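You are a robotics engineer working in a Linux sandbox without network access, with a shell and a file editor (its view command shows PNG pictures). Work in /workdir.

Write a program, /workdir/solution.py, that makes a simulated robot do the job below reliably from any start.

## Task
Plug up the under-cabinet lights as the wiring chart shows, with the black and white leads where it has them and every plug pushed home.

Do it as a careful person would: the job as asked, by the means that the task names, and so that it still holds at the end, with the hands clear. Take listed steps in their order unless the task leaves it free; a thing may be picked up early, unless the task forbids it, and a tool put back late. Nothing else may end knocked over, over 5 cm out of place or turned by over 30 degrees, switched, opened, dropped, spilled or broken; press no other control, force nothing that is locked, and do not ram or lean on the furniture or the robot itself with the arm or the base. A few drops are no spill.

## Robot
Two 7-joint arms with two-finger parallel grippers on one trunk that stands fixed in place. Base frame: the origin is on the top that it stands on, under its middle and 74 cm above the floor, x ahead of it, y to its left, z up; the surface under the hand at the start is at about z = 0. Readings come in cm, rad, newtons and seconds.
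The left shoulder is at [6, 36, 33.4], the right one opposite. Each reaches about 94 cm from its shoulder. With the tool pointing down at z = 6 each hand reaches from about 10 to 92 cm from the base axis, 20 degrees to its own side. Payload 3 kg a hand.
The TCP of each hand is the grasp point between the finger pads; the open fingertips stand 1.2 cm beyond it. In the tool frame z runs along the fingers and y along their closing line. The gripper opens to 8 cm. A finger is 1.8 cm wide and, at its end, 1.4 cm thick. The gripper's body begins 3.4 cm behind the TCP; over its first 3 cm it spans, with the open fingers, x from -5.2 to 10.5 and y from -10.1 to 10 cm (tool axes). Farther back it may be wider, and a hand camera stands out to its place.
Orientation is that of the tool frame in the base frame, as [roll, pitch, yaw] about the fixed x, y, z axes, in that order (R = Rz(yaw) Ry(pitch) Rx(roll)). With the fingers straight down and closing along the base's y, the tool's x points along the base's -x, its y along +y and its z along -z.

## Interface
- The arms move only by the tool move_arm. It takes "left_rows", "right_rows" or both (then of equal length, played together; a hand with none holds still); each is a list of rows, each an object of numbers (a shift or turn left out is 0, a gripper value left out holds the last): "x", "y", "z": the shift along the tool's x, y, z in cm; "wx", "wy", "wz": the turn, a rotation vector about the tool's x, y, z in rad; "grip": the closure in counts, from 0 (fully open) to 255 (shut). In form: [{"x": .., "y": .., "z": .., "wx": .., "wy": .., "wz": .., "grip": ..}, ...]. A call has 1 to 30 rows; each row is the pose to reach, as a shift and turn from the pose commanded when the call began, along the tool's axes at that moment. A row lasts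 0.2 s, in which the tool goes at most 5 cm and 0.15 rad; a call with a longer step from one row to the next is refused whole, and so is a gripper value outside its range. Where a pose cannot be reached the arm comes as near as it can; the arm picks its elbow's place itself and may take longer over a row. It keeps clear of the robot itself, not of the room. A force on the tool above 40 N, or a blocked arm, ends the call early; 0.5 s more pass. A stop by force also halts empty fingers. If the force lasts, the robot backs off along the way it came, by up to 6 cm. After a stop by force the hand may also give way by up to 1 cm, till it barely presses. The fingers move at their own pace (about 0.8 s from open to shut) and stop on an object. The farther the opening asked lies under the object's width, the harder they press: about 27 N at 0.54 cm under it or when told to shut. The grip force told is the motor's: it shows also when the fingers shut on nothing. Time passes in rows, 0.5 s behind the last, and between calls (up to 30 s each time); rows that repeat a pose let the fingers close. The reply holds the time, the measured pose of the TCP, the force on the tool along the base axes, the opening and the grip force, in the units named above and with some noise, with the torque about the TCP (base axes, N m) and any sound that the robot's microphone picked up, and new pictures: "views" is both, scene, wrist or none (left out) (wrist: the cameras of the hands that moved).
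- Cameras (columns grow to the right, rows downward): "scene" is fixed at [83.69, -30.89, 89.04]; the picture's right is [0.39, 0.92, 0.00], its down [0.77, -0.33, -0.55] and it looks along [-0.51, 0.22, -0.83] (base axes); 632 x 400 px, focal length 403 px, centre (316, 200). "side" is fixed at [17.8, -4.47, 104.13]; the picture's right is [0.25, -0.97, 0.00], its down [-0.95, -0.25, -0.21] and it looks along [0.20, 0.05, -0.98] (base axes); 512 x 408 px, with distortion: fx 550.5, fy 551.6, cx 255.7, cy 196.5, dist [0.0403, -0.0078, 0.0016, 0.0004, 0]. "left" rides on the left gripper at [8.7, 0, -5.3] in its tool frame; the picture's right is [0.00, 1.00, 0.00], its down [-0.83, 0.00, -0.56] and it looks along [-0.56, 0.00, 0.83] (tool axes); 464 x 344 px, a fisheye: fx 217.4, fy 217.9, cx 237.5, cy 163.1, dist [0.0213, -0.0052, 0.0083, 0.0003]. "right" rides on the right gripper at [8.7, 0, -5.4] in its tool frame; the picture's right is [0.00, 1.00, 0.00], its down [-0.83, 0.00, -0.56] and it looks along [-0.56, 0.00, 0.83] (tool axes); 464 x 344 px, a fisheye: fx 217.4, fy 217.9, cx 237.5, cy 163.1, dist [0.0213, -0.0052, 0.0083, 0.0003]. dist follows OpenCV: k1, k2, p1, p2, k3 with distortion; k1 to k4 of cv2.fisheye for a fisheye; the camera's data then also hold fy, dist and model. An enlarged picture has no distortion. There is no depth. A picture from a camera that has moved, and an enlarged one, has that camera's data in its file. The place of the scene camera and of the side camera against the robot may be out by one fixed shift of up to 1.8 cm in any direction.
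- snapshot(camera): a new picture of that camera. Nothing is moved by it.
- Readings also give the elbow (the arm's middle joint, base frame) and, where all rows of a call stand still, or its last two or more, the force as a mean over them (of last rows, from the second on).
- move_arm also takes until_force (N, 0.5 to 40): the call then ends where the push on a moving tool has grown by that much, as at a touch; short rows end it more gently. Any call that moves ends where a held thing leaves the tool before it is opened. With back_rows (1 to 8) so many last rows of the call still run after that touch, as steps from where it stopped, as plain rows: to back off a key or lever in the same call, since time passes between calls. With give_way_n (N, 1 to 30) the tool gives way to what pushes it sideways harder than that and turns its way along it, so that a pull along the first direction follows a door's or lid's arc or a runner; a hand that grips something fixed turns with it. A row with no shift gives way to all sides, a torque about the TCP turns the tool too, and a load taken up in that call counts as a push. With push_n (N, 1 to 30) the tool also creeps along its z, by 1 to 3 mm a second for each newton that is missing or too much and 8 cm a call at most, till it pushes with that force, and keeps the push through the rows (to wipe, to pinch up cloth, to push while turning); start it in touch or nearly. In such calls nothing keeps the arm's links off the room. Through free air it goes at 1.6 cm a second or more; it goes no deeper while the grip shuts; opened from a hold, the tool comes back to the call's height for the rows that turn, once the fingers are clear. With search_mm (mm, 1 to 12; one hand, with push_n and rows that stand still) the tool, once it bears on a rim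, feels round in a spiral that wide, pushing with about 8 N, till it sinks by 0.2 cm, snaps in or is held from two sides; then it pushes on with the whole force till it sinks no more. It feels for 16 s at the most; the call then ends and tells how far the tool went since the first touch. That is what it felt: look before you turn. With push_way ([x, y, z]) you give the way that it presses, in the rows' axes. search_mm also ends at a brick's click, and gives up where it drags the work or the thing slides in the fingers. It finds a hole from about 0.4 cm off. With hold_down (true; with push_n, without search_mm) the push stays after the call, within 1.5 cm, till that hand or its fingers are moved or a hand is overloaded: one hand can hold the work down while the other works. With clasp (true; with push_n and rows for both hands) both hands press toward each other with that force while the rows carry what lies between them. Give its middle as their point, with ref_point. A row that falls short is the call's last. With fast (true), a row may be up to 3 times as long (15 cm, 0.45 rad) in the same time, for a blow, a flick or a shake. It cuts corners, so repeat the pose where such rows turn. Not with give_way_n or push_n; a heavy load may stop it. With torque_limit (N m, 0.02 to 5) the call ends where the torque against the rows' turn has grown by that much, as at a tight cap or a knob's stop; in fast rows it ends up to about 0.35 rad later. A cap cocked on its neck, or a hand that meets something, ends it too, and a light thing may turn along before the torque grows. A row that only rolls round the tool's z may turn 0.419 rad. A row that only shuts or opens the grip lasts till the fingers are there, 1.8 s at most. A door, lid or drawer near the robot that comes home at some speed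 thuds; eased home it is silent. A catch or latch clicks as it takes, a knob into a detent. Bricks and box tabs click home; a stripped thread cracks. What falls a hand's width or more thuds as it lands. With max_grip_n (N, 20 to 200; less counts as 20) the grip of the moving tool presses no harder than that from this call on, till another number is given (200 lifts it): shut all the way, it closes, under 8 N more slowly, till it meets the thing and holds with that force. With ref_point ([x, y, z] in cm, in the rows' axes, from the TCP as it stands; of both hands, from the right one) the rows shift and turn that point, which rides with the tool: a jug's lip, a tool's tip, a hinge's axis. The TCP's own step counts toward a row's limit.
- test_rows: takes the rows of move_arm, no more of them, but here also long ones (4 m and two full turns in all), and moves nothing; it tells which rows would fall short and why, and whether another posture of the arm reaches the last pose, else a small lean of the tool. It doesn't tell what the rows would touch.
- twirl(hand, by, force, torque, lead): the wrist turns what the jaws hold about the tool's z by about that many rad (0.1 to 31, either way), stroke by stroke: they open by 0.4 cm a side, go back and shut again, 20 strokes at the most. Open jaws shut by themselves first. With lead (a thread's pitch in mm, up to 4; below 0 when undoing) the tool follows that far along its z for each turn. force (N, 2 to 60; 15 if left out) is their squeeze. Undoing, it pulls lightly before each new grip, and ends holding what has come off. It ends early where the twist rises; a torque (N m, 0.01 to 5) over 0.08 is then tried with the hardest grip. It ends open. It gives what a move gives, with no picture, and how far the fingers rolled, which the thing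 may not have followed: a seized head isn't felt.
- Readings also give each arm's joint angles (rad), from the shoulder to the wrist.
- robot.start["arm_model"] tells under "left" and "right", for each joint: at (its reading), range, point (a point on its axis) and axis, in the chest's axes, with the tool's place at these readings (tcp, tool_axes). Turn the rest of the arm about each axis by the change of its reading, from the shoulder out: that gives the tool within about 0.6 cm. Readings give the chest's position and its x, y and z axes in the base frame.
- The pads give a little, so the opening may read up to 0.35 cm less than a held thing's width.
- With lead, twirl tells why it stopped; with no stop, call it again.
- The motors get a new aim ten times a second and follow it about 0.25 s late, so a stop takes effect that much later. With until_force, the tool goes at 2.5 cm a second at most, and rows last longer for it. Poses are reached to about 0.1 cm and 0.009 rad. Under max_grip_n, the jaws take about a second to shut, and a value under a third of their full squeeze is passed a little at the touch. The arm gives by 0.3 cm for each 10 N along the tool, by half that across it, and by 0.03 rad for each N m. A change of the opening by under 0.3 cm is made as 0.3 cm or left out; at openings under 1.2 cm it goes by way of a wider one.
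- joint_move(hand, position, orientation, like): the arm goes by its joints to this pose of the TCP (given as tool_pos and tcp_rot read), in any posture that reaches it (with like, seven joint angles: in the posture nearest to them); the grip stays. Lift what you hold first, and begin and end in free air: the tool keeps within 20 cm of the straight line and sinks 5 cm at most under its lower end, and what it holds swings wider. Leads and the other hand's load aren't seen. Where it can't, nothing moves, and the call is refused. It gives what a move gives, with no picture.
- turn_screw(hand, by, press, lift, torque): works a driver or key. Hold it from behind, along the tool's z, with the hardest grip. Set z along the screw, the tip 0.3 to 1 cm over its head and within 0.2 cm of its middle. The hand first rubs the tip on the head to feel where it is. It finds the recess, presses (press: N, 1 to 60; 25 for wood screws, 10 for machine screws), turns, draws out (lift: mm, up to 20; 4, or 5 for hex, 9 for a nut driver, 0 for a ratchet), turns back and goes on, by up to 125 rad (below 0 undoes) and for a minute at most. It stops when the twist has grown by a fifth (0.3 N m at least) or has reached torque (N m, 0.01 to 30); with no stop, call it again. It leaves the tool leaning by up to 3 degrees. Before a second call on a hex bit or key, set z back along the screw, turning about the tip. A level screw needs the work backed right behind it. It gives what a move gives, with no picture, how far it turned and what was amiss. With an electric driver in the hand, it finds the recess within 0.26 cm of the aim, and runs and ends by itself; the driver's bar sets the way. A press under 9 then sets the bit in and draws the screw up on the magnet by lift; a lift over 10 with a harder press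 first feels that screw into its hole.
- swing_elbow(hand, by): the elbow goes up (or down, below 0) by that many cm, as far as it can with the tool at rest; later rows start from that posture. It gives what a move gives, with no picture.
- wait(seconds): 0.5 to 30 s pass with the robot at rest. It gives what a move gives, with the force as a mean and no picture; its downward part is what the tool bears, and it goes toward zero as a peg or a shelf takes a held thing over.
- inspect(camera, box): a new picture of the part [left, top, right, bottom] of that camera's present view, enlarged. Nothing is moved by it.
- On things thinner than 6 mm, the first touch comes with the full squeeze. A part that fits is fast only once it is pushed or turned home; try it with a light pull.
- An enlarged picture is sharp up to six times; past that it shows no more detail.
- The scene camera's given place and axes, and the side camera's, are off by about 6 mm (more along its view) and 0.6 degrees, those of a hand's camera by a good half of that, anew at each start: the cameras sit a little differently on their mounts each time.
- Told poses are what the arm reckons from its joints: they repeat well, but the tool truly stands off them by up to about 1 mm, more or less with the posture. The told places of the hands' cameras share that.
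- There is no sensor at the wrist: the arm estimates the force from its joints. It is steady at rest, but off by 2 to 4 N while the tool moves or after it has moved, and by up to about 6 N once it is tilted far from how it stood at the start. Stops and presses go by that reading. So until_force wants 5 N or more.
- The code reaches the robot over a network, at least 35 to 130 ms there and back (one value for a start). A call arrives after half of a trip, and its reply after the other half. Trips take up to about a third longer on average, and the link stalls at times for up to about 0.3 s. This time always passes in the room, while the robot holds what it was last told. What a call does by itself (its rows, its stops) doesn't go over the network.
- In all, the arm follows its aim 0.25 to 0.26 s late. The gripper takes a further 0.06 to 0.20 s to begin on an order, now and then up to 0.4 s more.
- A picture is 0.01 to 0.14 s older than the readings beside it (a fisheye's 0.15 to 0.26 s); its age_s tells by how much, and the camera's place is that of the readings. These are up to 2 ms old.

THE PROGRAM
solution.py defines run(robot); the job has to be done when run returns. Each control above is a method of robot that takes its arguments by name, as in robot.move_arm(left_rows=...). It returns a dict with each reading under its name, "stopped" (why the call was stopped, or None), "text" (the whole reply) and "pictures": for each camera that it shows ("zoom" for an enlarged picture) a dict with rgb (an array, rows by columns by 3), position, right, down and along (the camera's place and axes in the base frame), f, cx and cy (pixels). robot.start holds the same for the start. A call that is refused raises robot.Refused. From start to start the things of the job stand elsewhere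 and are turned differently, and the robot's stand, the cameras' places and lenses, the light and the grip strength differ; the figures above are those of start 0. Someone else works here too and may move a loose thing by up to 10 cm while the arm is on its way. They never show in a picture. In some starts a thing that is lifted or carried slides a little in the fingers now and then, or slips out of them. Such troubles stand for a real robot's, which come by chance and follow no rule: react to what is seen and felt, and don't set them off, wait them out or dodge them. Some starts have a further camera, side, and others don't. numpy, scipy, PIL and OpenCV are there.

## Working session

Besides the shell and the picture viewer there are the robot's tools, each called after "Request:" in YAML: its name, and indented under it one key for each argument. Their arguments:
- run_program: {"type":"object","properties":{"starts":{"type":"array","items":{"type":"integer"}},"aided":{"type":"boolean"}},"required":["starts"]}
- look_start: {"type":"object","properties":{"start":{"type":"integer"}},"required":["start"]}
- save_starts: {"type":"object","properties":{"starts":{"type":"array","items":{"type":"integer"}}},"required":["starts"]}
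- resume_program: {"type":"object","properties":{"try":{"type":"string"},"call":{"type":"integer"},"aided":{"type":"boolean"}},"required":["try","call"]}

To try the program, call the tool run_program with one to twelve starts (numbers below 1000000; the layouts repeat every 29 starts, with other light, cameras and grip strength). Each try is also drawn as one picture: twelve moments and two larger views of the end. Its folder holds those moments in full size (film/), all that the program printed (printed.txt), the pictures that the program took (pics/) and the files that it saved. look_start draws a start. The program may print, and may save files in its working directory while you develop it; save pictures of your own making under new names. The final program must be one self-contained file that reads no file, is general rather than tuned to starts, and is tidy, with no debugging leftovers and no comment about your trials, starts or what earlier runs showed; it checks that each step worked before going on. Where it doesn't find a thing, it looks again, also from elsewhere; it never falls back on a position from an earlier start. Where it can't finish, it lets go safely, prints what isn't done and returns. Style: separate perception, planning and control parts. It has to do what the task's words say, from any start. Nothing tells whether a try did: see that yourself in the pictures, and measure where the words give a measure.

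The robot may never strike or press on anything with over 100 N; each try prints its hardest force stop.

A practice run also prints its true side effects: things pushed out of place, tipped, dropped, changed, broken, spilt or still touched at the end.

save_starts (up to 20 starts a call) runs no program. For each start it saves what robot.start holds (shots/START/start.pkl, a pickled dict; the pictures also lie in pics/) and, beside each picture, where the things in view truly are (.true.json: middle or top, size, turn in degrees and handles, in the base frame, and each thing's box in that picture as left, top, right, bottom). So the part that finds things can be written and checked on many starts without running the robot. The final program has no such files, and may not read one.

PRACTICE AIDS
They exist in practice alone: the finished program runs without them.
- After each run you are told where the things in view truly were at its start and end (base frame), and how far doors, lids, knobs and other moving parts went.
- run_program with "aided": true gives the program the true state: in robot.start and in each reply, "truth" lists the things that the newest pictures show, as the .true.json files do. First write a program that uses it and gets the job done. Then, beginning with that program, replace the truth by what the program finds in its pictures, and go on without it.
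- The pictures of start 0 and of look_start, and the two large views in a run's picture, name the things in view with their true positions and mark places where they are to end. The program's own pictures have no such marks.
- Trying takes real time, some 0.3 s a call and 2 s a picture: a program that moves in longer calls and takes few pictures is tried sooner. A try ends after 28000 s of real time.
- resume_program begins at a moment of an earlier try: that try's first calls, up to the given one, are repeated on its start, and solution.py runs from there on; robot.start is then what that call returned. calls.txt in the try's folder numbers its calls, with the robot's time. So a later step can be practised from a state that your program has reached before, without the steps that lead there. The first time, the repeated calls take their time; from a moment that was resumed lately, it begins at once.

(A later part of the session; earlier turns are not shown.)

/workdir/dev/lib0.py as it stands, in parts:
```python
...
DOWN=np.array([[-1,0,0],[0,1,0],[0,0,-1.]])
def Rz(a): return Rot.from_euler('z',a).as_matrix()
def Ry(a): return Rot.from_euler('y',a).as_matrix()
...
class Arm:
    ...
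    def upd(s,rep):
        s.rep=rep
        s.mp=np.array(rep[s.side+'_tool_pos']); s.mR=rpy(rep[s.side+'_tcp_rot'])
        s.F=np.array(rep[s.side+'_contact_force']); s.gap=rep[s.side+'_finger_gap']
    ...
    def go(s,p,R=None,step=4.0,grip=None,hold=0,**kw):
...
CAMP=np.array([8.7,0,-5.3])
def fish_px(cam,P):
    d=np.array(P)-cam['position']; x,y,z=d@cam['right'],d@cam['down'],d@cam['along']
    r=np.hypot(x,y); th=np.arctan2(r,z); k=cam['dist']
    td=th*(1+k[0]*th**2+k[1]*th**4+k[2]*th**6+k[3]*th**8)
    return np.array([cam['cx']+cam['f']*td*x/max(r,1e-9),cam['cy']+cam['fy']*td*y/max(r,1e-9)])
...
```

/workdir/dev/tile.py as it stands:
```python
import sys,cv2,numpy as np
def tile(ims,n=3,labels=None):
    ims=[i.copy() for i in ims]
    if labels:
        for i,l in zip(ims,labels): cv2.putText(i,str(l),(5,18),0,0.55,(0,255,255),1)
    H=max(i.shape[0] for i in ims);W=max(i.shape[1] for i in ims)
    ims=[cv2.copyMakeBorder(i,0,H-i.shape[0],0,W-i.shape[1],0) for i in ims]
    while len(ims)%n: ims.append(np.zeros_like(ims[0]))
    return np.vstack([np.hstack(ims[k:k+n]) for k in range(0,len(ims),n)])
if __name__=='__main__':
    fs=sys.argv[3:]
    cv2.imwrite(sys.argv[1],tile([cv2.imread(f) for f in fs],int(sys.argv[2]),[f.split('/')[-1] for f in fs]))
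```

```bash
cd /workdir; cat runs/006*/printed.txt | cut -c1-700; python3 dev/tile.py dev/t.png 4 $(ls runs/006*/pics/*.png | tail -n +5)
```

```text
grip 5.5 [30.01 20.03 19.95] [1.5 0.4 1. ] [0.0, 0.19, 0.05] 8.0 0.1 None ['left_mean force', 'right_mean force']
grip 8.0 [30.01 20.03 19.94] [1.2 0.5 0.9] [-0.01, 0.17, 0.05] 4.0 0.1 None ['left_mean force', 'right_mean force']
grip 10.1 [30.01 20.03 19.94] [1.3 0.4 1.2] [0.0, 0.16, 0.06] 1.7 0.0 None ['left_mean force', 'right_mean force']
grip 12.2 [30.01 20.03 19.94] [1.3 0.6 1.1] [0.0, 0.16, 0.06] 0.0 21.0 None ['left_mean force', 'right_mean force']
above 16.7 [29.7  20.4   4.94] [-0.4 -0.3  0.8] [-0.06, -0.12, 0.01] 3.3 0.0 None []
down 18.8 [29.71 20.38  1.38] [-0.7  0.6  2.5] [-0.05, -0.09, 0.02] 3.3 0.0 None []
shut 20.9 [29.71 20.39  1.39] [-0.7  0.5  2.4] [-0.04, -0.09, 0.03] 1.22 27.3 None ['left_mean force', 'right_mean force']
lift 22.2 [29.71 20.38  3.94] [-0.1  0.1 -2.3] [-0.11, 0.09, 0.02] 1.22 26.8 None []
pre 24.4 [44.95 23.01  3.9 ] [-2.3 -0.2 -0.1] [0.07, -0.19, 0.06] 1.22 26.9 None []
[{'name': 'black lead', 'centre': [30.5, 18.5, 0.9], 'corners': [[24.4, 14.3, 0.2], [31.8, 14.0, 0.4], [42.8, 22.8, 3.2], [27.4, 26.2, 0.7]], 'top_z': 3.2}, {'name': 'black plug', 'centre': [28.8, 28.1, 0.7], 'size': [1.3, 1.3, 4.8], 'yaw': -37.0, 'tilt': 90, 'foot_top_z': [0.0, 1.3]}, {'name': 'black plug', 'centre': [45.2, 22.8, 3.2], 'size': [1.3, 1.3, 4.8], 'yaw': -91.0, 'tilt': 90, 'foot_top_z': [2.6, 3.9]}, {'name': 'black lead', 'centre': [24.9, 7.6, 0.3], 'corners': [[18.5, 8.8, 0.2], [20.3, 2.9, 0.2], [34.2, 6.9, 0.7], [32.1, 13.5, 0.7]], 'top_z': 0.7}, {'name': 'black plug', 'centre': [34.4, 14.3, 0.7], 'size': [1.3, 1.3, 4.8], 'yaw': -73.0, 'tilt': 90, 'foot_top_z': [0.0, 1.3]}, {
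in 25.7 [45.7  22.97  3.87] [-2.1 -0.1  0. ] [0.02, -0.18, 0.09] 1.22 27.1 None ['left_mean force', 'right_mean force']
in 26.9 [45.91 22.98  3.85] [-2.5  0.   0.5] [0.02, -0.18, 0.08] 1.22 27.2 None ['left_mean force', 'right_mean force']
in 28.1 [45.91 22.97  3.84] [-10.2  -0.2   2.7] [0.02, -0.2, 0.06] 1.22 26.4 None ['left_mean force', 'right_mean force']
in 29.3 [45.92 22.98  3.84] [-18.1  -0.3   4.9] [0.02, -0.2, 0.06] 1.22 26.7 None ['left_mean force', 'right_mean force']
in 30.4 [45.92 22.97  3.85] [-24.3   1.3   6.4] [0.04, -0.17, 0.12] 1.22 26.6 None ['left_mean force', 'right_mean force']
in 31.6 [45.92 22.97  3.85] [-29.    0.5   7.5] [0.02, -0.17, 0.08] 1.22 26.9 None ['left_mean force', 'right_mean force']
time: 31.6
left_tool_pos: [45.92, 22.97, 3.85]
left_tcp_rot: [-3.138, -0.007, 3.136]
left_contact_force: [-29.0, 0.5, 7.5]
left_mean force: [-28.94, 0.37, 7.62]
left_moment: [0.02, -0.17, 0.08]
left_finger_gap: 1.22
left_grip_force: 26.9
left_joint angles: [-1.457, -0.922, 1.993, 2.494, 1.426, 0.833, -0.613]
left_elbow: [10.39, 8.12, 49.79]
right_tool_pos: [39.99, -45.01, 34.96]
right_tcp_rot: [3.141, 0.0, 3.142]
right_contact_force: [-0.4, 0.1, -0.2]
right_mean force: [-0.32, 0.04, -0.13]
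right_moment: [0.0, -0.04, -0.03]
right_finger_gap: 8.0
right_grip_force: 0.0
right_joint angles: [-0.082, -0.642, -0.159, 2.623, -0.103, 1.157, -0.169]
right_elbow: [-6.51, -36.29, 63.61]
left joints allow a turn about the tool's z of: [3.665, -2.618]
chest position: [0.02, -0.0, 33.42]
chest axes: [[1.0, 0.0, 0.0001], [0.0, 1.0, 0.0001], [-0.0001, -0.0001, 1.0]]
[{'name': 'black lead', 'centre': [31.3, 18.8, 0.9], 'corners': [[25.1, 14.6, 0.2], [32.0, 14.1, 0.4], [43.7, 22.8, 3.2], [27.7, 26.8, 0.7]], 'top_z': 3.2}, {'name': 'black plug', 'centre': [28.9, 28.9, 0.7], 'size': [1.3, 1.3, 4.8], 'yaw': -29.0, 'tilt': 90, 'foot_top_z': [0.0, 1.3]}, {'name': 'black plug', 'centre': [46.1, 22.8, 3.2], 'size': [1.3, 1.3, 4.8], 'yaw': -91.0, 'tilt': 89, 'foot_top_z': [2.5, 3.9]}, {'name': 'black lead', 'centre': [24.9, 7.6, 0.3], 'corners': [[18.5, 8.8, 0.2], [20.3, 2.9, 0.2], [34.2, 6.9, 0.7], [32.1, 13.5, 0.7]], 'top_z': 0.7}, {'name': 'black plug', 'centre': [34.4, 14.3, 0.7], 'size': [1.3, 1.3, 4.8], 'yaw': -73.0, 'tilt': 90, 'foot_top_z': [0.0, 1.3]}, {
open 33.7 [45.92 22.97  3.85] [-1.5  0.5  0. ] [0.03, -0.18, 0.15] 2.02 0.1 None ['left_mean force', 'right_mean force']
up 35.1 [46.72 23.02  6.91] [-0.2 -0.3 -0.5] [-0.02, -0.1, 0.11] 2.02 0.1 None []
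up 36.9 [40.02 22.01 24.92] [1.5 0.3 0. ] [0.0, 0.13, -0.05] 8.0 0.3 None []
```

View /workdir/dev/t.png

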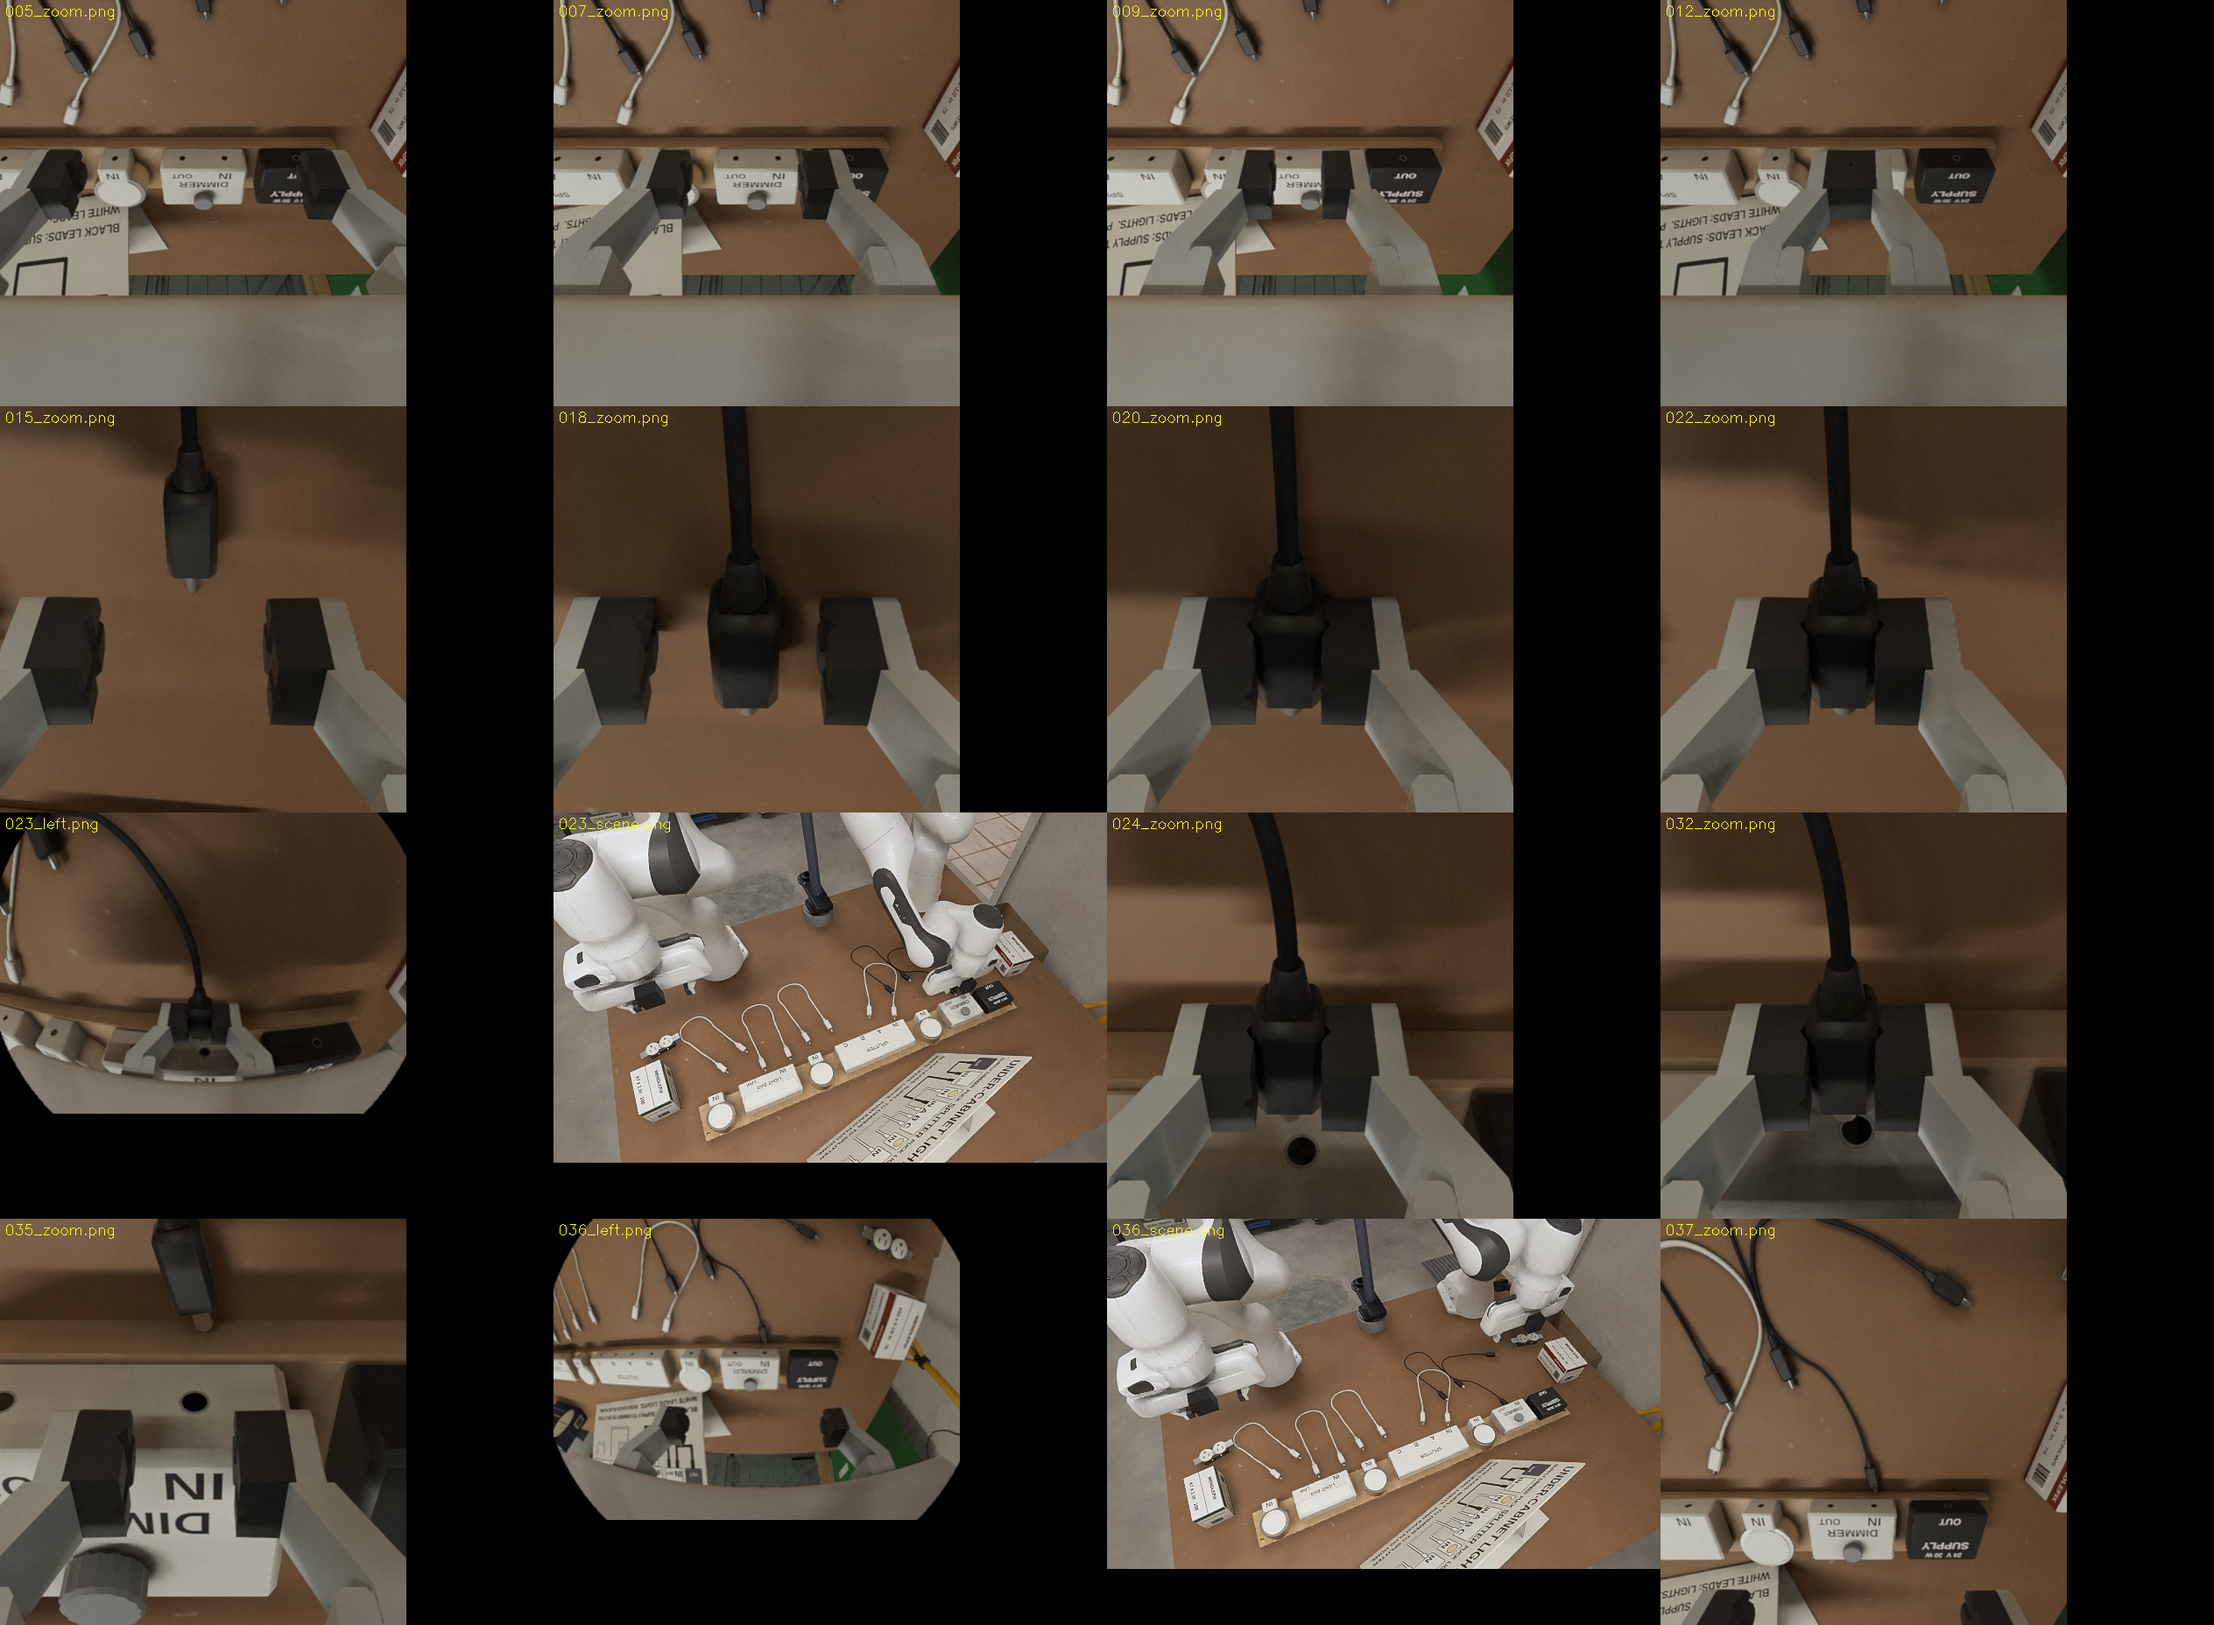

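```bash
cd /workdir; cat runs/006*/calls.txt | tr '\n' ';'; cat dev/lib0.py > solution.py; cat >> solution.py <<'E'
def run(robot):
    L=Arm(robot,'left');R=Arm(robot,'right')
    L.p=np.array([44.92,22.96,3.9]); L.R=DOWN.copy()
    np.set_printoptions(suppress=True,linewidth=200)
    def zoom(box,cam='left'): return robot.inspect(camera=cam,box=box)
    def show(tag,rep): print(tag,rep['time'],L.mp,L.F,rep['left_moment'],L.gap,rep['left_grip_force'],rep['stopped'],[(k,rep[k]) for k in rep if k not in robot.start and 'joints allow' not in k and 'mean f' not in k])
    def truth(rep): print([(t['centre'],t['yaw'],t['tilt']) for t in rep['truth'] if 'black plug' in t['name']])
    for dy,dz in ((0.35,0.0),):
        T=np.array([45.92,22.96+dy,3.9+dz])
        show('pre',L.go(T+[-1,0,0],DOWN)); zoom([197,215,277,295])
        for k in range(12):
            rep=L.go(T+[-0.1+0.15*k,0,0],DOWN,hold=2); show('in',rep)
            if abs(L.F[0])>25: break
        print(rep['text'])
        truth(zoom([197,215,277,295]))
    L.p=L.mp.copy()
    show('open',L.go(L.p,grip=190,hold=3))
    show('up',L.go(L.p+[0,0,3],step=1)); truth(zoom([177,140,297,290]))
    show('up',L.go([40,22,25],grip=0,views='both')); truth(zoom([120,0,350,230]))
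E
```

```text
1 1.6 s move_arm;2 3.8 s move_arm;3 5.5 s move_arm;4 5.6 s inspect;5 8.0 s move_arm;6 8.1 s inspect;7 10.1 s move_arm;8 10.2 s inspect;9 12.2 s move_arm;10 12.2 s inspect;11 14.0 s move_arm;12 16.7 s move_arm;13 16.8 s inspect;14 18.8 s move_arm;15 18.9 s inspect;16 20.9 s move_arm;17 21.0 s inspect;18 22.2 s move_arm;19 22.2 s inspect;20 24.4 s move_arm;21 24.5 s inspect;22 25.7 s move_arm;23 26.9 s move_arm;24 28.1 s move_arm;25 29.3 s move_arm;26 30.4 s move_arm;27 31.6 s move_arm;28 31.7 s inspect;29 33.7 s move_arm;30 35.1 s move_arm;31 35.2 s inspect;32 36.9 s move_arm;33 37.0 s inspect;
```

Request:
resume_program:
  try: "runs/006_start0"
  call: 20
  aided: true

```text
start 0: the program ran to its end; ended at 38 s after 14 calls; force stops 0; side effects: none; picture: runs/007_start0/film.png
truly, at the start (base frame, cm): black lead middle [18.3, 21.7, 0.3]; black plug middle [28.5, 27.3, 0.7], turned -79.0 degrees; black plug middle [29.8, 20.4, 0.7], turned -79.0 degrees; black lead middle [24.9, 7.6, 0.3]; black plug middle [34.4, 14.3, 0.7], turned -73.0 degrees; black plug middle [36.5, 7.6, 0.7], turned -73.0 degrees; white lead middle [32.6, 6.9, 0.3]; white plug middle [43.9, 5.1, 0.7], turned -116.0 degrees; white plug middle [40.8, -1.2, 0.7], turned -116.0 degrees; white lead middle [29.7, -18.8, 0.3]; white plug middle [40.2, -13.6, 0.7], turned -81.0 degrees; white plug middle [41.2, -20.6, 0.7], turned -81.0 degrees; white lead middle [32.5, -30.7, 0.3]; white plug middle [43.4, -26.6, 0.7], turned -87.0 degrees; white plug middle [43.7, -33.6, 0.7], turned -87.0 degrees; white lead middle [29.3, -46.1, 0.3]
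truly, at the end (base frame, cm): black lead middle [31.1, 18.6, 0.3]; black plug middle [28.9, 29.1, 0.7], turned -27.0 degrees; black plug middle [45.8, 24.2, 0.7], turned -68.0 degrees; black lead middle [24.9, 7.6, 0.3]; black plug middle [34.4, 14.2, 0.7], turned -72.0 degrees; black plug middle [36.5, 7.6, 0.7], turned -73.0 degrees; white lead middle [32.6, 6.9, 0.3]; white plug middle [43.9, 5.1, 0.7], turned -116.0 degrees; white plug middle [40.8, -1.2, 0.7], turned -116.0 degrees; white lead middle [29.7, -18.8, 0.3]; white plug middle [40.2, -13.6, 0.7], turned -81.0 degrees; white plug middle [41.2, -20.6, 0.7], turned -81.0 degrees; white lead middle [32.5, -30.7, 0.3]; white plug middle [43.4, -26.6, 0.7], turned -87.0 degrees; white plug middle [43.7, -33.6, 0.7], turned -87.0 degrees; white lead middle [29.3, -46.1, 0.3]
pre 25.2 [44.97 23.32  3.89] [-1.1 -1.4 -0.1] [0.16, -0.12, 0.07] 1.22 26.9 None []
in 26.5 [45.85 23.38  3.86] [-2.5  0.  -0.5] [0.01, -0.18, -0.02] 1.22 26.9 None []
in 27.7 [45.92 23.33  3.86] [-5.2  0.9 -0.1] [-0.02, -0.19, 0.02] 1.22 26.8 None []
in 28.9 [45.92 23.33  3.87] [-10.8   0.3   1.8] [-0.03, -0.18, 0.01] 1.22 26.8 None []
in 30.0 [45.92 23.33  3.87] [-14.    1.    2.4] [-0.01, -0.18, 0.03] 1.22 27.3 None []
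in 31.2 [45.93 23.33  3.88] [-21.5   0.9   4.5] [0.0, -0.15, 0.02] 1.22 26.5 None []
in 32.4 [45.93 23.33  3.88] [-26.3   0.    5.7] [-0.03, -0.15, 0.0] 1.22 26.6 None []
time: 32.4
left_tool_pos: [45.93, 23.33, 3.88]
left_tcp_rot: [-3.138, -0.005, 3.136]
left_contact_force: [-26.3, 0.0, 5.7]
left_mean force: [-26.29, 0.14, 5.69]
left_moment: [-0.03, -0.15, 0.0]
left_finger_gap: 1.22
left_grip_force: 26.6
left_joint angles: [-1.463, -0.92, 1.991, 2.498, 1.428, 0.831, -0.623]
left_elbow: [10.51, 8.2, 49.89]
right_tool_pos: [39.98, -45.01, 34.97]
right_tcp_rot: [-3.141, 0.0, 3.142]
right_contact_force: [-0.3, 0.0, -0.1]
right_mean force: [-0.34, 0.03, -0.1]
right_moment: [0.01, -0.02, -0.02]
right_finger_gap: 8.0
right_grip_force: 0.0
right_joint angles: [-0.082, -0.642, -0.157, 2.623, -0.103, 1.157, -0.169]
right_elbow: [-6.5, -36.31, 63.59]
left joints allow a turn about the tool's z of: [3.665, -2.618]
chest position: [0.02, -0.0, 33.42]
chest axes: [[1.0, 0.0, 0.0001], [0.0, 1.0, 0.0], [-0.0001, 0.0, 1.0]]
[([28.9, 29.0, 0.7], -28.0, 90), ([46.1, 23.1, 3.2], -91.0, 89), ([34.4, 14.3, 0.7], -73.0, 90), ([36.5, 7.6, 0.7], -73.0, 90)]
open 34.5 [45.93 23.31  3.87] [-1.4 -0.1  0.2] [0.05, -0.09, 0.03] 2.02 0.0 None []
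up 35.7 [46.56 23.37  6.85] [ 0.1  0.2 -1.3] [-0.05, 0.05, -0.11] 2.02 0.1 None []
[([28.9, 29.1, 0.7], -27.0, 90), ([45.8, 24.2, 0.7], -68.0, 90), ([34.4, 14.2, 0.7], -72.0, 90), ([36.5, 7.6, 0.7], -73.0, 90)]
up 37.4 [40.59 21.99 24.99] [ 0.3  1.3 -1.3] [-0.15, -0.03, -0.06] 8.0 0.0 None []
[([28.9, 29.1, 0.7], -27.0, 90), ([45.8, 24.2, 0.7], -68.0, 90), ([34.4, 14.2, 0.7], -72.0, 90), ([36.5, 7.6, 0.7], -73.0, 90)]
```

```bash
cd /workdir; ls runs/007*/pics; python3 - <<'E'
import cv2,glob,sys,numpy as np
sys.path.insert(0,'dev')
from tile import tile
fs=sorted(glob.glob('runs/007*/pics/*zoom.png'))[-4:-1]
ims=[np.clip((cv2.imread(f)/255.)**0.6*330,0,255).astype(np.uint8) for f in fs]
cv2.imwrite('dev/t.png',tile(ims,3,[f[-12:] for f in fs]))
E
```

```text
024_left.json
024_left.png
024_scene.json
024_scene.png
026_zoom.json
026_zoom.png
034_zoom.json
034_zoom.png
038_zoom.json
038_zoom.png
039_left.json
039_left.png
039_scene.json
039_scene.png
040_zoom.json
040_zoom.png
```

View /workdir/dev/t.png

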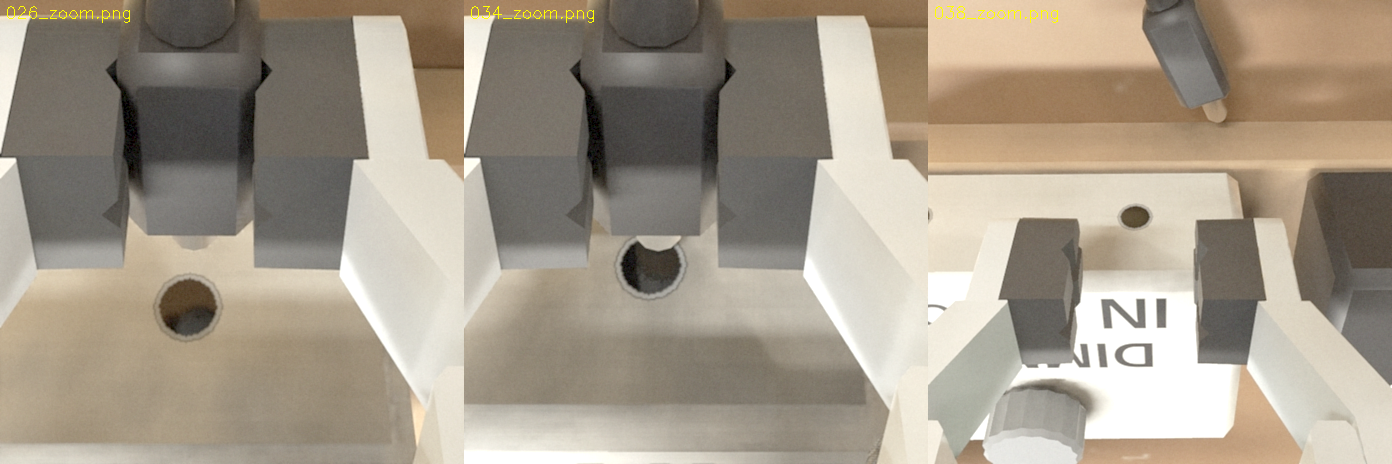

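```bash
cd /workdir; sed -i 's/((0.35,0.0),)/((0.30,0.3),)/; s/T+\[-0.1+0.15\*k,0,0\]/T+[-0.1+0.2*k,0,0]/; s/print(rep\[.text.\])/pass/' solution.py
```

```text
(no output)
```

Request:
resume_program:
  try: "runs/006_start0"
  call: 20
  aided: true

```text
start 0: the program ran to its end; ended at 42 s after 18 calls; force stops 0; side effects: none; picture: runs/008_start0/film.png
truly, at the start (base frame, cm): black lead middle [18.3, 21.7, 0.3]; black plug middle [28.5, 27.3, 0.7], turned -79.0 degrees; black plug middle [29.8, 20.4, 0.7], turned -79.0 degrees; black lead middle [24.9, 7.6, 0.3]; black plug middle [34.4, 14.3, 0.7], turned -73.0 degrees; black plug middle [36.5, 7.6, 0.7], turned -73.0 degrees; white lead middle [32.6, 6.9, 0.3]; white plug middle [43.9, 5.1, 0.7], turned -116.0 degrees; white plug middle [40.8, -1.2, 0.7], turned -116.0 degrees; white lead middle [29.7, -18.8, 0.3]; white plug middle [40.2, -13.6, 0.7], turned -81.0 degrees; white plug middle [41.2, -20.6, 0.7], turned -81.0 degrees; white lead middle [32.5, -30.7, 0.3]; white plug middle [43.4, -26.6, 0.7], turned -87.0 degrees; white plug middle [43.7, -33.6, 0.7], turned -87.0 degrees; white lead middle [29.3, -46.1, 0.3]
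truly, at the end (base frame, cm): black lead middle [31.9, 19.1, 1.0]; black plug middle [29.0, 29.4, 0.7], turned -26.0 degrees; black plug middle [47.1, 23.0, 3.5], turned -90.0 degrees; black lead middle [24.9, 7.6, 0.3]; black plug middle [34.4, 14.2, 0.7], turned -73.0 degrees; black plug middle [36.5, 7.6, 0.7], turned -73.0 degrees; white lead middle [32.6, 6.9, 0.3]; white plug middle [43.9, 5.1, 0.7], turned -116.0 degrees; white plug middle [40.8, -1.2, 0.7], turned -116.0 degrees; white lead middle [29.7, -18.8, 0.3]; white plug middle [40.2, -13.6, 0.7], turned -81.0 degrees; white plug middle [41.2, -20.6, 0.7], turned -81.0 degrees; white lead middle [32.5, -30.7, 0.3]; white plug middle [43.4, -26.6, 0.7], turned -87.0 degrees; white plug middle [43.7, -33.6, 0.7], turned -87.0 degrees; white lead middle [29.3, -46.1, 0.3]
pre 25.2 [44.91 23.22  4.19] [-1.1 -1.4 -1.1] [0.16, -0.12, 0.05] 1.22 26.9 None []
in 26.5 [45.82 23.3   4.17] [-2.4 -0.4 -0.3] [0.03, -0.14, -0.02] 1.22 26.9 None []
in 27.7 [46.01 23.3   4.16] [-4.2 -0.7 -0.2] [-0.02, -0.18, -0.04] 1.22 26.8 None []
in 28.9 [46.12 23.26  4.14] [-7.7 -0.6  0.8] [-0.03, -0.19, -0.03] 1.22 26.8 None []
in 30.0 [46.28 23.25  4.18] [-9.7  0.5  2.1] [-0.09, -0.14, 0.03] 1.22 27.6 None []
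in 31.2 [46.35 23.26  4.2 ] [-12.2  -0.4   2.4] [-0.05, -0.09, 0.03] 1.22 26.9 None []
in 32.4 [46.42 23.24  4.19] [-16.3   0.2   3.6] [-0.06, -0.13, 0.01] 1.22 27.2 None []
in 33.6 [46.74 23.26  4.2 ] [-15.   -0.5   3.9] [-0.04, -0.1, 0.03] 1.22 26.9 None [('heard', 'snap')]
in 34.8 [46.84 23.23  4.19] [-16.3  -1.2   4.4] [-0.01, -0.1, 0.02] 1.22 26.8 None []
in 35.9 [46.85 23.22  4.19] [-23.6  -2.2   6.3] [-0.01, -0.15, 0.06] 1.22 27.2 None []
in 37.1 [46.86 23.21  4.18] [-29.6  -0.8   7.5] [0.01, -0.11, 0.1] 1.22 26.8 None []
[([47.1, 23.0, 3.5], -90.0, 90), ([34.4, 14.2, 0.7], -73.0, 90), ([36.5, 7.6, 0.7], -73.0, 90)]
open 39.2 [46.85 23.21  4.18] [-2.1 -0.4  1.2] [0.05, -0.11, 0.01] 2.02 0.0 None []
up 40.4 [47.58 23.29  7.16] [-0.5  1.  -0.5] [-0.12, -0.04, 0.1] 2.02 0.2 None []
[([47.1, 23.0, 3.5], -90.0, 90), ([34.4, 14.2, 0.7], -73.0, 90), ([36.5, 7.6, 0.7], -73.0, 90)]
up 42.0 [40.72 22.04 25.03] [ 0.4  0.4 -1.1] [0.11, -0.04, -0.03] 8.0 0.1 None []
[([29.0, 29.4, 0.7], -26.0, 90), ([47.1, 23.0, 3.5], -90.0, 90), ([34.4, 14.2, 0.7], -73.0, 90), ([36.5, 7.6, 0.7], -73.0, 90)]
```

```bash
cd /workdir; cat dev/lib0.py > solution.py; cat >> solution.py <<'E'
def run(robot):
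    L=Arm(robot,'left');R=Arm(robot,'right')
    L.p=np.array([44.92,22.96,3.9]); L.R=DOWN.copy()
    np.set_printoptions(suppress=True,linewidth=200)
    def zoom(box,cam='left'): return robot.inspect(camera=cam,box=box)
    def show(tag,rep): print(tag,rep['time'],L.mp,L.F,L.gap,rep['stopped'],[(k,rep[k]) for k in rep if k not in robot.start and 'joints allow' not in k and 'mean f' not in k])
    def truth(rep): print([(t['centre'],t['yaw'],t['tilt']) for t in rep['truth'] if 'black plug' in t['name']])
    T0=np.array([45.92,23.23,4.2])
    for dy,dz in ((0,0),(0.1,0),(0.15,0),(0.2,0),(-0.1,0),(-0.15,0),(-0.2,0),(0,0.1),(0,0.15),(0,0.2),(0,-0.1),(0,-0.15),(0,-0.2)):
        T=T0+[0,dy,dz]
        L.go(T+[-0.3,0,0],DOWN); a=L.mp-T0
        rep=L.go(T+[0.6,0,0],DOWN,step=0.2,hold=2); print(dy,dz,a.round(2),(L.mp-T0).round(2),L.F,rep.get('heard'))
        L.go(T+[-0.5,0,0],DOWN)
    T=T0+[0,0.25,-0.2]
    L.go(T+[-0.8,0,0],DOWN)
    show('touch',L.go(T+[0.5,0,0],DOWN,step=0.2,until_force=6))
    show('w',L.go(L.p,hold=1))
    rep=robot.move_arm(left_rows=[{},{}],push_n=25,search_mm=6,push_way=[-1,0,0]); L.upd(rep); show('search',rep)
    truth(zoom([197,215,277,295]))
    show('w',L.go(L.p,hold=1))
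    show('open',L.go(L.p,grip=190,hold=3))
    show('up',L.go(L.p+[0,0,3],step=1)); truth(zoom([177,140,297,290]))
E
```

```text
(no output)
```

Request:
resume_program:
  try: "runs/006_start0"
  call: 20
  aided: true

```text
start 0: the program ran to its end; ended at 83 s after 48 calls; force stops 0; side effects: none; picture: runs/009_start0/film.png
truly, at the start (base frame, cm): black lead middle [18.3, 21.7, 0.3]; black plug middle [28.5, 27.3, 0.7], turned -79.0 degrees; black plug middle [29.8, 20.4, 0.7], turned -79.0 degrees; black lead middle [24.9, 7.6, 0.3]; black plug middle [34.4, 14.3, 0.7], turned -73.0 degrees; black plug middle [36.5, 7.6, 0.7], turned -73.0 degrees; white lead middle [32.6, 6.9, 0.3]; white plug middle [43.9, 5.1, 0.7], turned -116.0 degrees; white plug middle [40.8, -1.2, 0.7], turned -116.0 degrees; white lead middle [29.7, -18.8, 0.3]; white plug middle [40.2, -13.6, 0.7], turned -81.0 degrees; white plug middle [41.2, -20.6, 0.7], turned -81.0 degrees; white lead middle [32.5, -30.7, 0.3]; white plug middle [43.4, -26.6, 0.7], turned -87.0 degrees; white plug middle [43.7, -33.6, 0.7], turned -87.0 degrees; white lead middle [29.3, -46.1, 0.3]
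truly, at the end (base frame, cm): black lead middle [32.0, 19.2, 1.0]; black plug middle [47.1, 23.0, 3.5], turned -91.0 degrees; black lead middle [24.9, 7.6, 0.3]; black plug middle [34.4, 14.3, 0.7], turned -73.0 degrees; black plug middle [36.5, 7.6, 0.7], turned -73.0 degrees; white lead middle [32.6, 6.9, 0.3]; white plug middle [43.9, 5.1, 0.7], turned -116.0 degrees; white plug middle [40.8, -1.2, 0.7], turned -116.0 degrees; white lead middle [29.7, -18.8, 0.3]; white plug middle [40.2, -13.6, 0.7], turned -81.0 degrees; white plug middle [41.2, -20.6, 0.7], turned -81.0 degrees; white lead middle [32.5, -30.7, 0.3]; white plug middle [43.4, -26.6, 0.7], turned -87.0 degrees; white plug middle [43.7, -33.6, 0.7], turned -87.0 degrees; white lead middle [29.3, -46.1, 0.3]; white plug middle [37.1, -37.5, 0.7], turned -60.0 degrees
0 0 [-0.28  0.04  0.  ] [ 0.38  0.02 -0.01] [-10.6   0.2   3.1] None
0.1 0 [-0.29  0.08 -0.03] [0.41 0.01 0.  ] [-10.2  -1.2   4.2] None
0.15 0 [-0.31  0.16 -0.04] [0.39 0.02 0.  ] [-10.6  -2.3   3.2] None
0.2 0 [-0.3   0.19 -0.05] [ 0.41  0.03 -0.01] [-10.4  -2.2   3.3] None
-0.1 0 [-0.31 -0.11 -0.05] [ 0.42 -0.01 -0.03] [-10.7   2.5   2.8] None
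-0.15 0 [-0.27 -0.11 -0.02] [ 0.39 -0.04 -0.03] [-11.1   2.9   3. ] None
-0.2 0 [-0.27 -0.18 -0.03] [ 0.4  -0.04 -0.03] [-10.9   4.8   2.5] None
0 0.1 [-0.28  0.    0.11] [0.38 0.   0.  ] [-8.5  1.  -0.7] None
0 0.15 [-0.26  0.02  0.08] [ 0.39  0.   -0.01] [-9.8  1.1 -2.8] None
0 0.2 [-0.31 -0.01  0.12] [0.39 0.   0.01] [-9.3  1.1 -1.5] None
0 -0.1 [-0.27  0.   -0.13] [ 0.14  0.01 -0.17] [-18.    1.1   5.3] None
0 -0.15 [-0.29 -0.03 -0.12] [ 0.15 -0.04 -0.14] [-18.5   1.    4.8] None
0 -0.2 [-0.3  -0.02 -0.21] [ 0.11 -0.02 -0.19] [-19.7   1.1   5.2] None
STOP stopped in row 6 (left hand): the force on the tool changed by as much as was asked; the commanded pose now lies on the row's line, as far along as the tool got
touch 73.2 [45.94 23.43  3.99] [-2.9  1.   0. ] 1.22 stopped in row 6 (left hand): the force on the tool changed by as much as was asked; the commanded pose now lies on the row's line, as far along as the tool got [('stopped in row 6 (left hand)', "the force on the tool changed by as much as was asked; the commanded pose now lies on the row's line, as far along as the tool got")]
w 74.1 [45.94 23.44  3.99] [-2.6  1.   0.1] 1.22 None []
search 78.6 [46.9  23.22  4.2 ] [-2.8  0.9  0.9] 1.22 stopped in row 2 (left hand): it sank and bears again, or is held from two sides; the commanded pose is now the measured one [('the left tool went since the first touch', [0.94, -0.22, 0.21]), ('heard', 'snap'), ('stopped in row 2 (left hand)', 'it sank and bears again, or is held from two sides; the commanded pose is now the measured one')]
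[([47.1, 23.0, 3.5], -91.0, 90), ([34.4, 14.3, 0.7], -73.0, 90), ([36.5, 7.6, 0.7], -73.0, 90)]
w 79.6 [46.9  23.22  4.2 ] [-2.   0.9  0. ] 1.22 None []
open 81.2 [46.9  23.22  4.19] [-1.5  1.   0.2] 2.02 None []
up 82.4 [46.91 23.28  7.15] [-0.5  0.7 -0.3] 2.02 None []
[([47.1, 23.0, 3.5], -91.0, 90), ([34.4, 14.3, 0.7], -73.0, 90), ([36.5, 7.6, 0.7], -73.0, 90)]
```

```bash
cd /workdir
python3 - <<'E'
import json,glob,numpy as np
for i in range(29):
    P={}
    for f in glob.glob(f'shots/{i}/pics/*.true.json'):
        for t in json.load(open(f))['things']: P[(t['name'],tuple(t['centre']))]=t
    pl=[t for t in P.values() if 'plug' in t['name']]
    pl.sort(key=lambda t:-t['centre'][1])
    print(i,len(pl),' '.join(f"{t['name'][0]}({t['centre'][0]:.0f},{t['centre'][1]:.0f},{t['yaw']+90:.0f}{'' if t['centre'][2]<0.75 and t['tilt']==90 else ' z%.1f t%d'%(t['centre'][2],t['tilt'])})" for t in pl), {t['name'] for t in P.values()}-{'black plug','white plug','black lead','white lead'} or '')
E
```

```text
0 10 b(28,27,11) b(30,20,11) b(34,14,17) b(36,8,17) w(44,5,-26) w(41,-1,-26) w(40,-14,9) w(41,-21,9) w(43,-27,3) w(44,-34,3) 
1 10 b(37,31,1) b(44,30,0) b(37,24,-4) b(42,23,2) w(37,12,23) w(40,6,23) w(43,-4,-11) w(42,-11,-11) w(44,-16,3) w(44,-23,-1) 
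2 10 b(28,23,5) b(40,19,34) b(28,16,5) b(44,13,36) w(44,2,-33) w(40,-4,-33) w(43,-10,-5) w(43,-17,-5) w(37,-25,15) w(39,-32,15) 
3 10 b(38,45,-24) b(35,38,-24) b(42,31,8) b(43,24,8) w(40,14,3) w(39,7,0) w(36,3,-11) w(34,-4,-18) w(32,-10,12) w(33,-17,12) 
4 10 b(40,43,-24) b(38,36,-24) b(37,28,-31) b(33,22,-31) w(43,17,0) w(43,10,0) w(41,-3,20) w(43,-10,15) w(43,-16,-4) w(42,-23,-5) 
5 10 b(36,38,-37) b(32,33,-37) b(43,17,13) w(35,12,11) b(44,10,10) w(35,5,13) w(40,-0,-27) w(38,-7,-31) w(32,-12,31) w(35,-18,31) 
6 10 b(40,45,-6) b(39,38,-6) b(42,33,6) b(43,26,6) w(37,16,-24) w(34,9,-24) w(36,5,-2) w(35,-2,-2) w(44,-5,-24) w(41,-12,-24) 
7 10 b(42,49,3) b(43,42,3) b(39,31,25) b(42,25,25) w(38,18,10) w(40,11,10) w(38,5,-14) w(36,-2,-14) w(34,-9,3) w(34,-16,3) 
8 10 b(35,39,34) b(40,34,39) b(42,27,-8) b(41,20,-10) w(39,13,-10) w(38,6,-10) w(39,-2,-23) w(37,-8,-23) w(42,-15,-31) w(39,-21,-31) 
9 10 b(35,48,10) b(36,42,10) b(43,30,-19) b(41,23,-19) w(38,17,12) w(39,10,12) w(42,4,7) w(42,-3,7) w(37,-10,-11) w(36,-17,-11) 
10 10 b(35,41,0) b(35,34,0) b(40,24,-4) b(39,16,-4) w(40,12,8) w(40,5,8) w(40,-1,-7) w(39,-8,-7) w(36,-14,-14) w(34,-20,-14) 
11 10 b(39,28,-18) b(37,21,-18) b(40,7,11) b(41,0,8) w(38,-7,-25) w(34,-13,-27) w(42,-13,9) w(43,-20,9) w(36,-27,-23) w(34,-33,-23) 
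12 10 b(34,41,11) b(35,34,11) b(36,25,-10) b(34,18,-10) w(38,13,19) w(40,6,13) w(39,1,-10) w(37,-6,-14) w(40,-11,-21) w(38,-18,-21) 
13 10 b(35,43,1) b(35,36,1) b(35,29,28) b(38,22,28) w(36,15,19) w(38,9,18) w(41,2,-13) w(31,-1,0 z0.7 t89) w(39,-4,-16) w(32,-8,2) 
14 10 b(43,51,-9) b(42,44,-9) b(40,35,-16) b(38,28,-16) w(41,21,14) w(41,14,15) w(35,9,-8 z0.7 t88) w(35,2,-5) w(40,-7,-6) w(39,-14,-6) 
15 10 b(29,12,-16) b(39,10,19) b(27,4,-16) b(41,4,19) w(37,-9,-21) w(33,-15,-18) w(43,-19,-28) w(40,-25,-28) w(38,-37,2) w(38,-44,2) 
16 10 b(42,36,-2) b(44,32,-5) b(42,29,-2) b(43,25,-5) w(36,17,26) w(40,11,26) w(39,2,30) w(43,-4,29) w(36,-7,-21) w(34,-14,-21) 
17 10 b(30,20,-15) b(29,13,-15) b(41,6,-23) b(39,-1,-23) w(42,-9,14) w(44,-16,14) w(40,-20,3) w(40,-27,2) w(35,-33,-35) w(31,-38,-35) 
18 10 b(39,45,33) b(43,39,33) b(36,22,4) w(43,18,-4) b(36,15,4) w(42,11,-4) w(42,1,0) w(42,-6,0) w(36,-11,-28) w(32,-17,-29) 
19 10 b(42,52,-19) b(39,45,-19) b(44,36,0) b(44,29,0) w(44,23,-11) w(42,16,-11) w(37,6,20) w(38,-1,11) w(40,-6,6) w(40,-13,1) 
20 10 b(37,38,36) b(41,32,36) b(33,24,5) b(34,18,6) w(41,11,-31) w(37,5,-31) w(40,-3,0) w(40,-10,0) w(31,-13,38) w(35,-18,38 z0.7 t89) 
21 10 b(41,33,1) b(42,26,1) b(41,14,-10) b(40,7,-10) w(40,2,16) w(42,-5,16) w(37,-12,13) w(30,-14,-2) w(39,-19,13) w(30,-21,-2) 
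22 10 b(35,22,-19) b(33,16,-19) b(34,8,-23) w(44,4,-7) b(31,1,-23 z0.7 t89) w(43,-3,-7) w(36,-6,-3) w(36,-13,-3) w(40,-26,23) w(42,-32,23) 
23 10 b(40,56,-5) b(39,49,-5) b(37,37,2) b(37,30,2) w(38,24,12) w(40,17,12) w(44,10,2) w(44,3,2) w(40,-4,6) w(41,-11,6) 
24 10 b(38,37,-26) b(35,31,-26) b(38,25,-27) b(35,18,-27) w(38,12,11) w(40,5,11) w(38,-6,-2) w(37,-12,-2) w(34,-18,-6) w(34,-25,-6) 
25 10 b(34,52,-33) b(30,46,-33) b(40,39,-8) b(39,32,-8) w(44,26,-8) w(43,20,-8) w(40,11,-29) w(36,5,-29) w(32,-2,-30) w(29,-8,-30) 
26 10 b(37,43,-32) b(33,37,-32) b(34,29,16) b(36,23,16) w(43,22,-7) w(42,14,-7) w(42,8,6) w(42,1,6) w(33,-6,-12) w(31,-13,-12) 
27 10 b(35,44,0) b(35,37,0) b(35,24,33) b(37,18,23) w(44,11,2) w(44,4,-1) w(40,-2,-8) w(39,-9,-8) w(44,-14,2) w(44,-21,2) 
28 10 b(36,43,-7) b(35,36,-7) b(29,16,1) w(43,12,7) b(30,9,1) w(44,5,7) w(40,-3,-3) w(39,-10,-3) w(35,-15,20) w(37,-22,20) 
```

```bash
cd /workdir; cat dev/lib0.py > solution.py; cat >> solution.py <<'E'
def run(robot):
    L=Arm(robot,'left');R=Arm(robot,'right')
    r=np.radians; out=[]
    lens={s:robot.start['pictures'][s] for s in ('left','right')}
    def settle(A): A.upd(robot.wait(seconds=0.5))
    def zoom(A,tag,box):
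        rep=robot.inspect(camera=A.side,box=box); out.append(dict(tag=tag,side=A.side,pic=rep['pictures']['zoom'],p=A.mp,R=A.mR,gap=A.gap,truth=rep.get('truth')))
    def zoom_on(A,tag,pts):
        cam=dict(lens[A.side]); cam['position']=A.mp+A.mR@CAMP
        cam['right']=A.mR@[0,1,0]; cam['down']=A.mR@[-.827,0,-.562]; cam['along']=A.mR@[-.562,0,.827]
        px=np.array([fish_px(cam,p) for p in pts]); lo=np.clip(px.min(0),0,[464,344]); hi=np.clip(px.max(0),0,[464,344])
        zoom(A,tag,[int(lo[0]),int(lo[1]),int(hi[0]),int(hi[1])])
    def at(c,tilt,yaw=0):
        Q=Rz(yaw)@Ry(r(34.2-tilt))@DOWN; return np.array(c)-Q@CAMP,Q
    L.go([L.p[0],L.p[1],38]); R.go([R.p[0],R.p[1],38])
    R.go([36,-52,38],DOWN); L.go([36,52,38],DOWN)
    for A,s in ((L,1),(R,-1)):
        A.go(*at([22,22*s,30],42)); settle(A)
        for y0 in (-2,22): zoom_on(A,'rail',[[48.5,s*y0,3.5],[48.5,s*(y0+30),3.5],[40,s*(y0+15),0],[57,s*(y0+15),3.5]])
        A.go(*at([24,18*s,30],5),grip=150,hold=3); settle(A)
        zoom(A,'finger',[177,170,297,290])
        A.go(*at([30,0,62],0),grip=0); settle(A); print(A.side,A.mp,A.rep[A.side+'_joint angles'],A.rep['stopped'])
        for y in (-40,0,40): zoom_on(A,'top',[[11,y,0],[53,y,0],[32,y-21,0],[32,y+21,0]])
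        if s==1:
            A.go(*at([28,0,42],48)); settle(A)
            zoom_on(A,'chart',[[58,0,0],[75,0,22],[66,30,10],[66,-30,10]])
        A.go([36,52*s,38],DOWN)
    pickle.dump(out,open('out.pkl','wb'))
E
```

```text
(no output)
```

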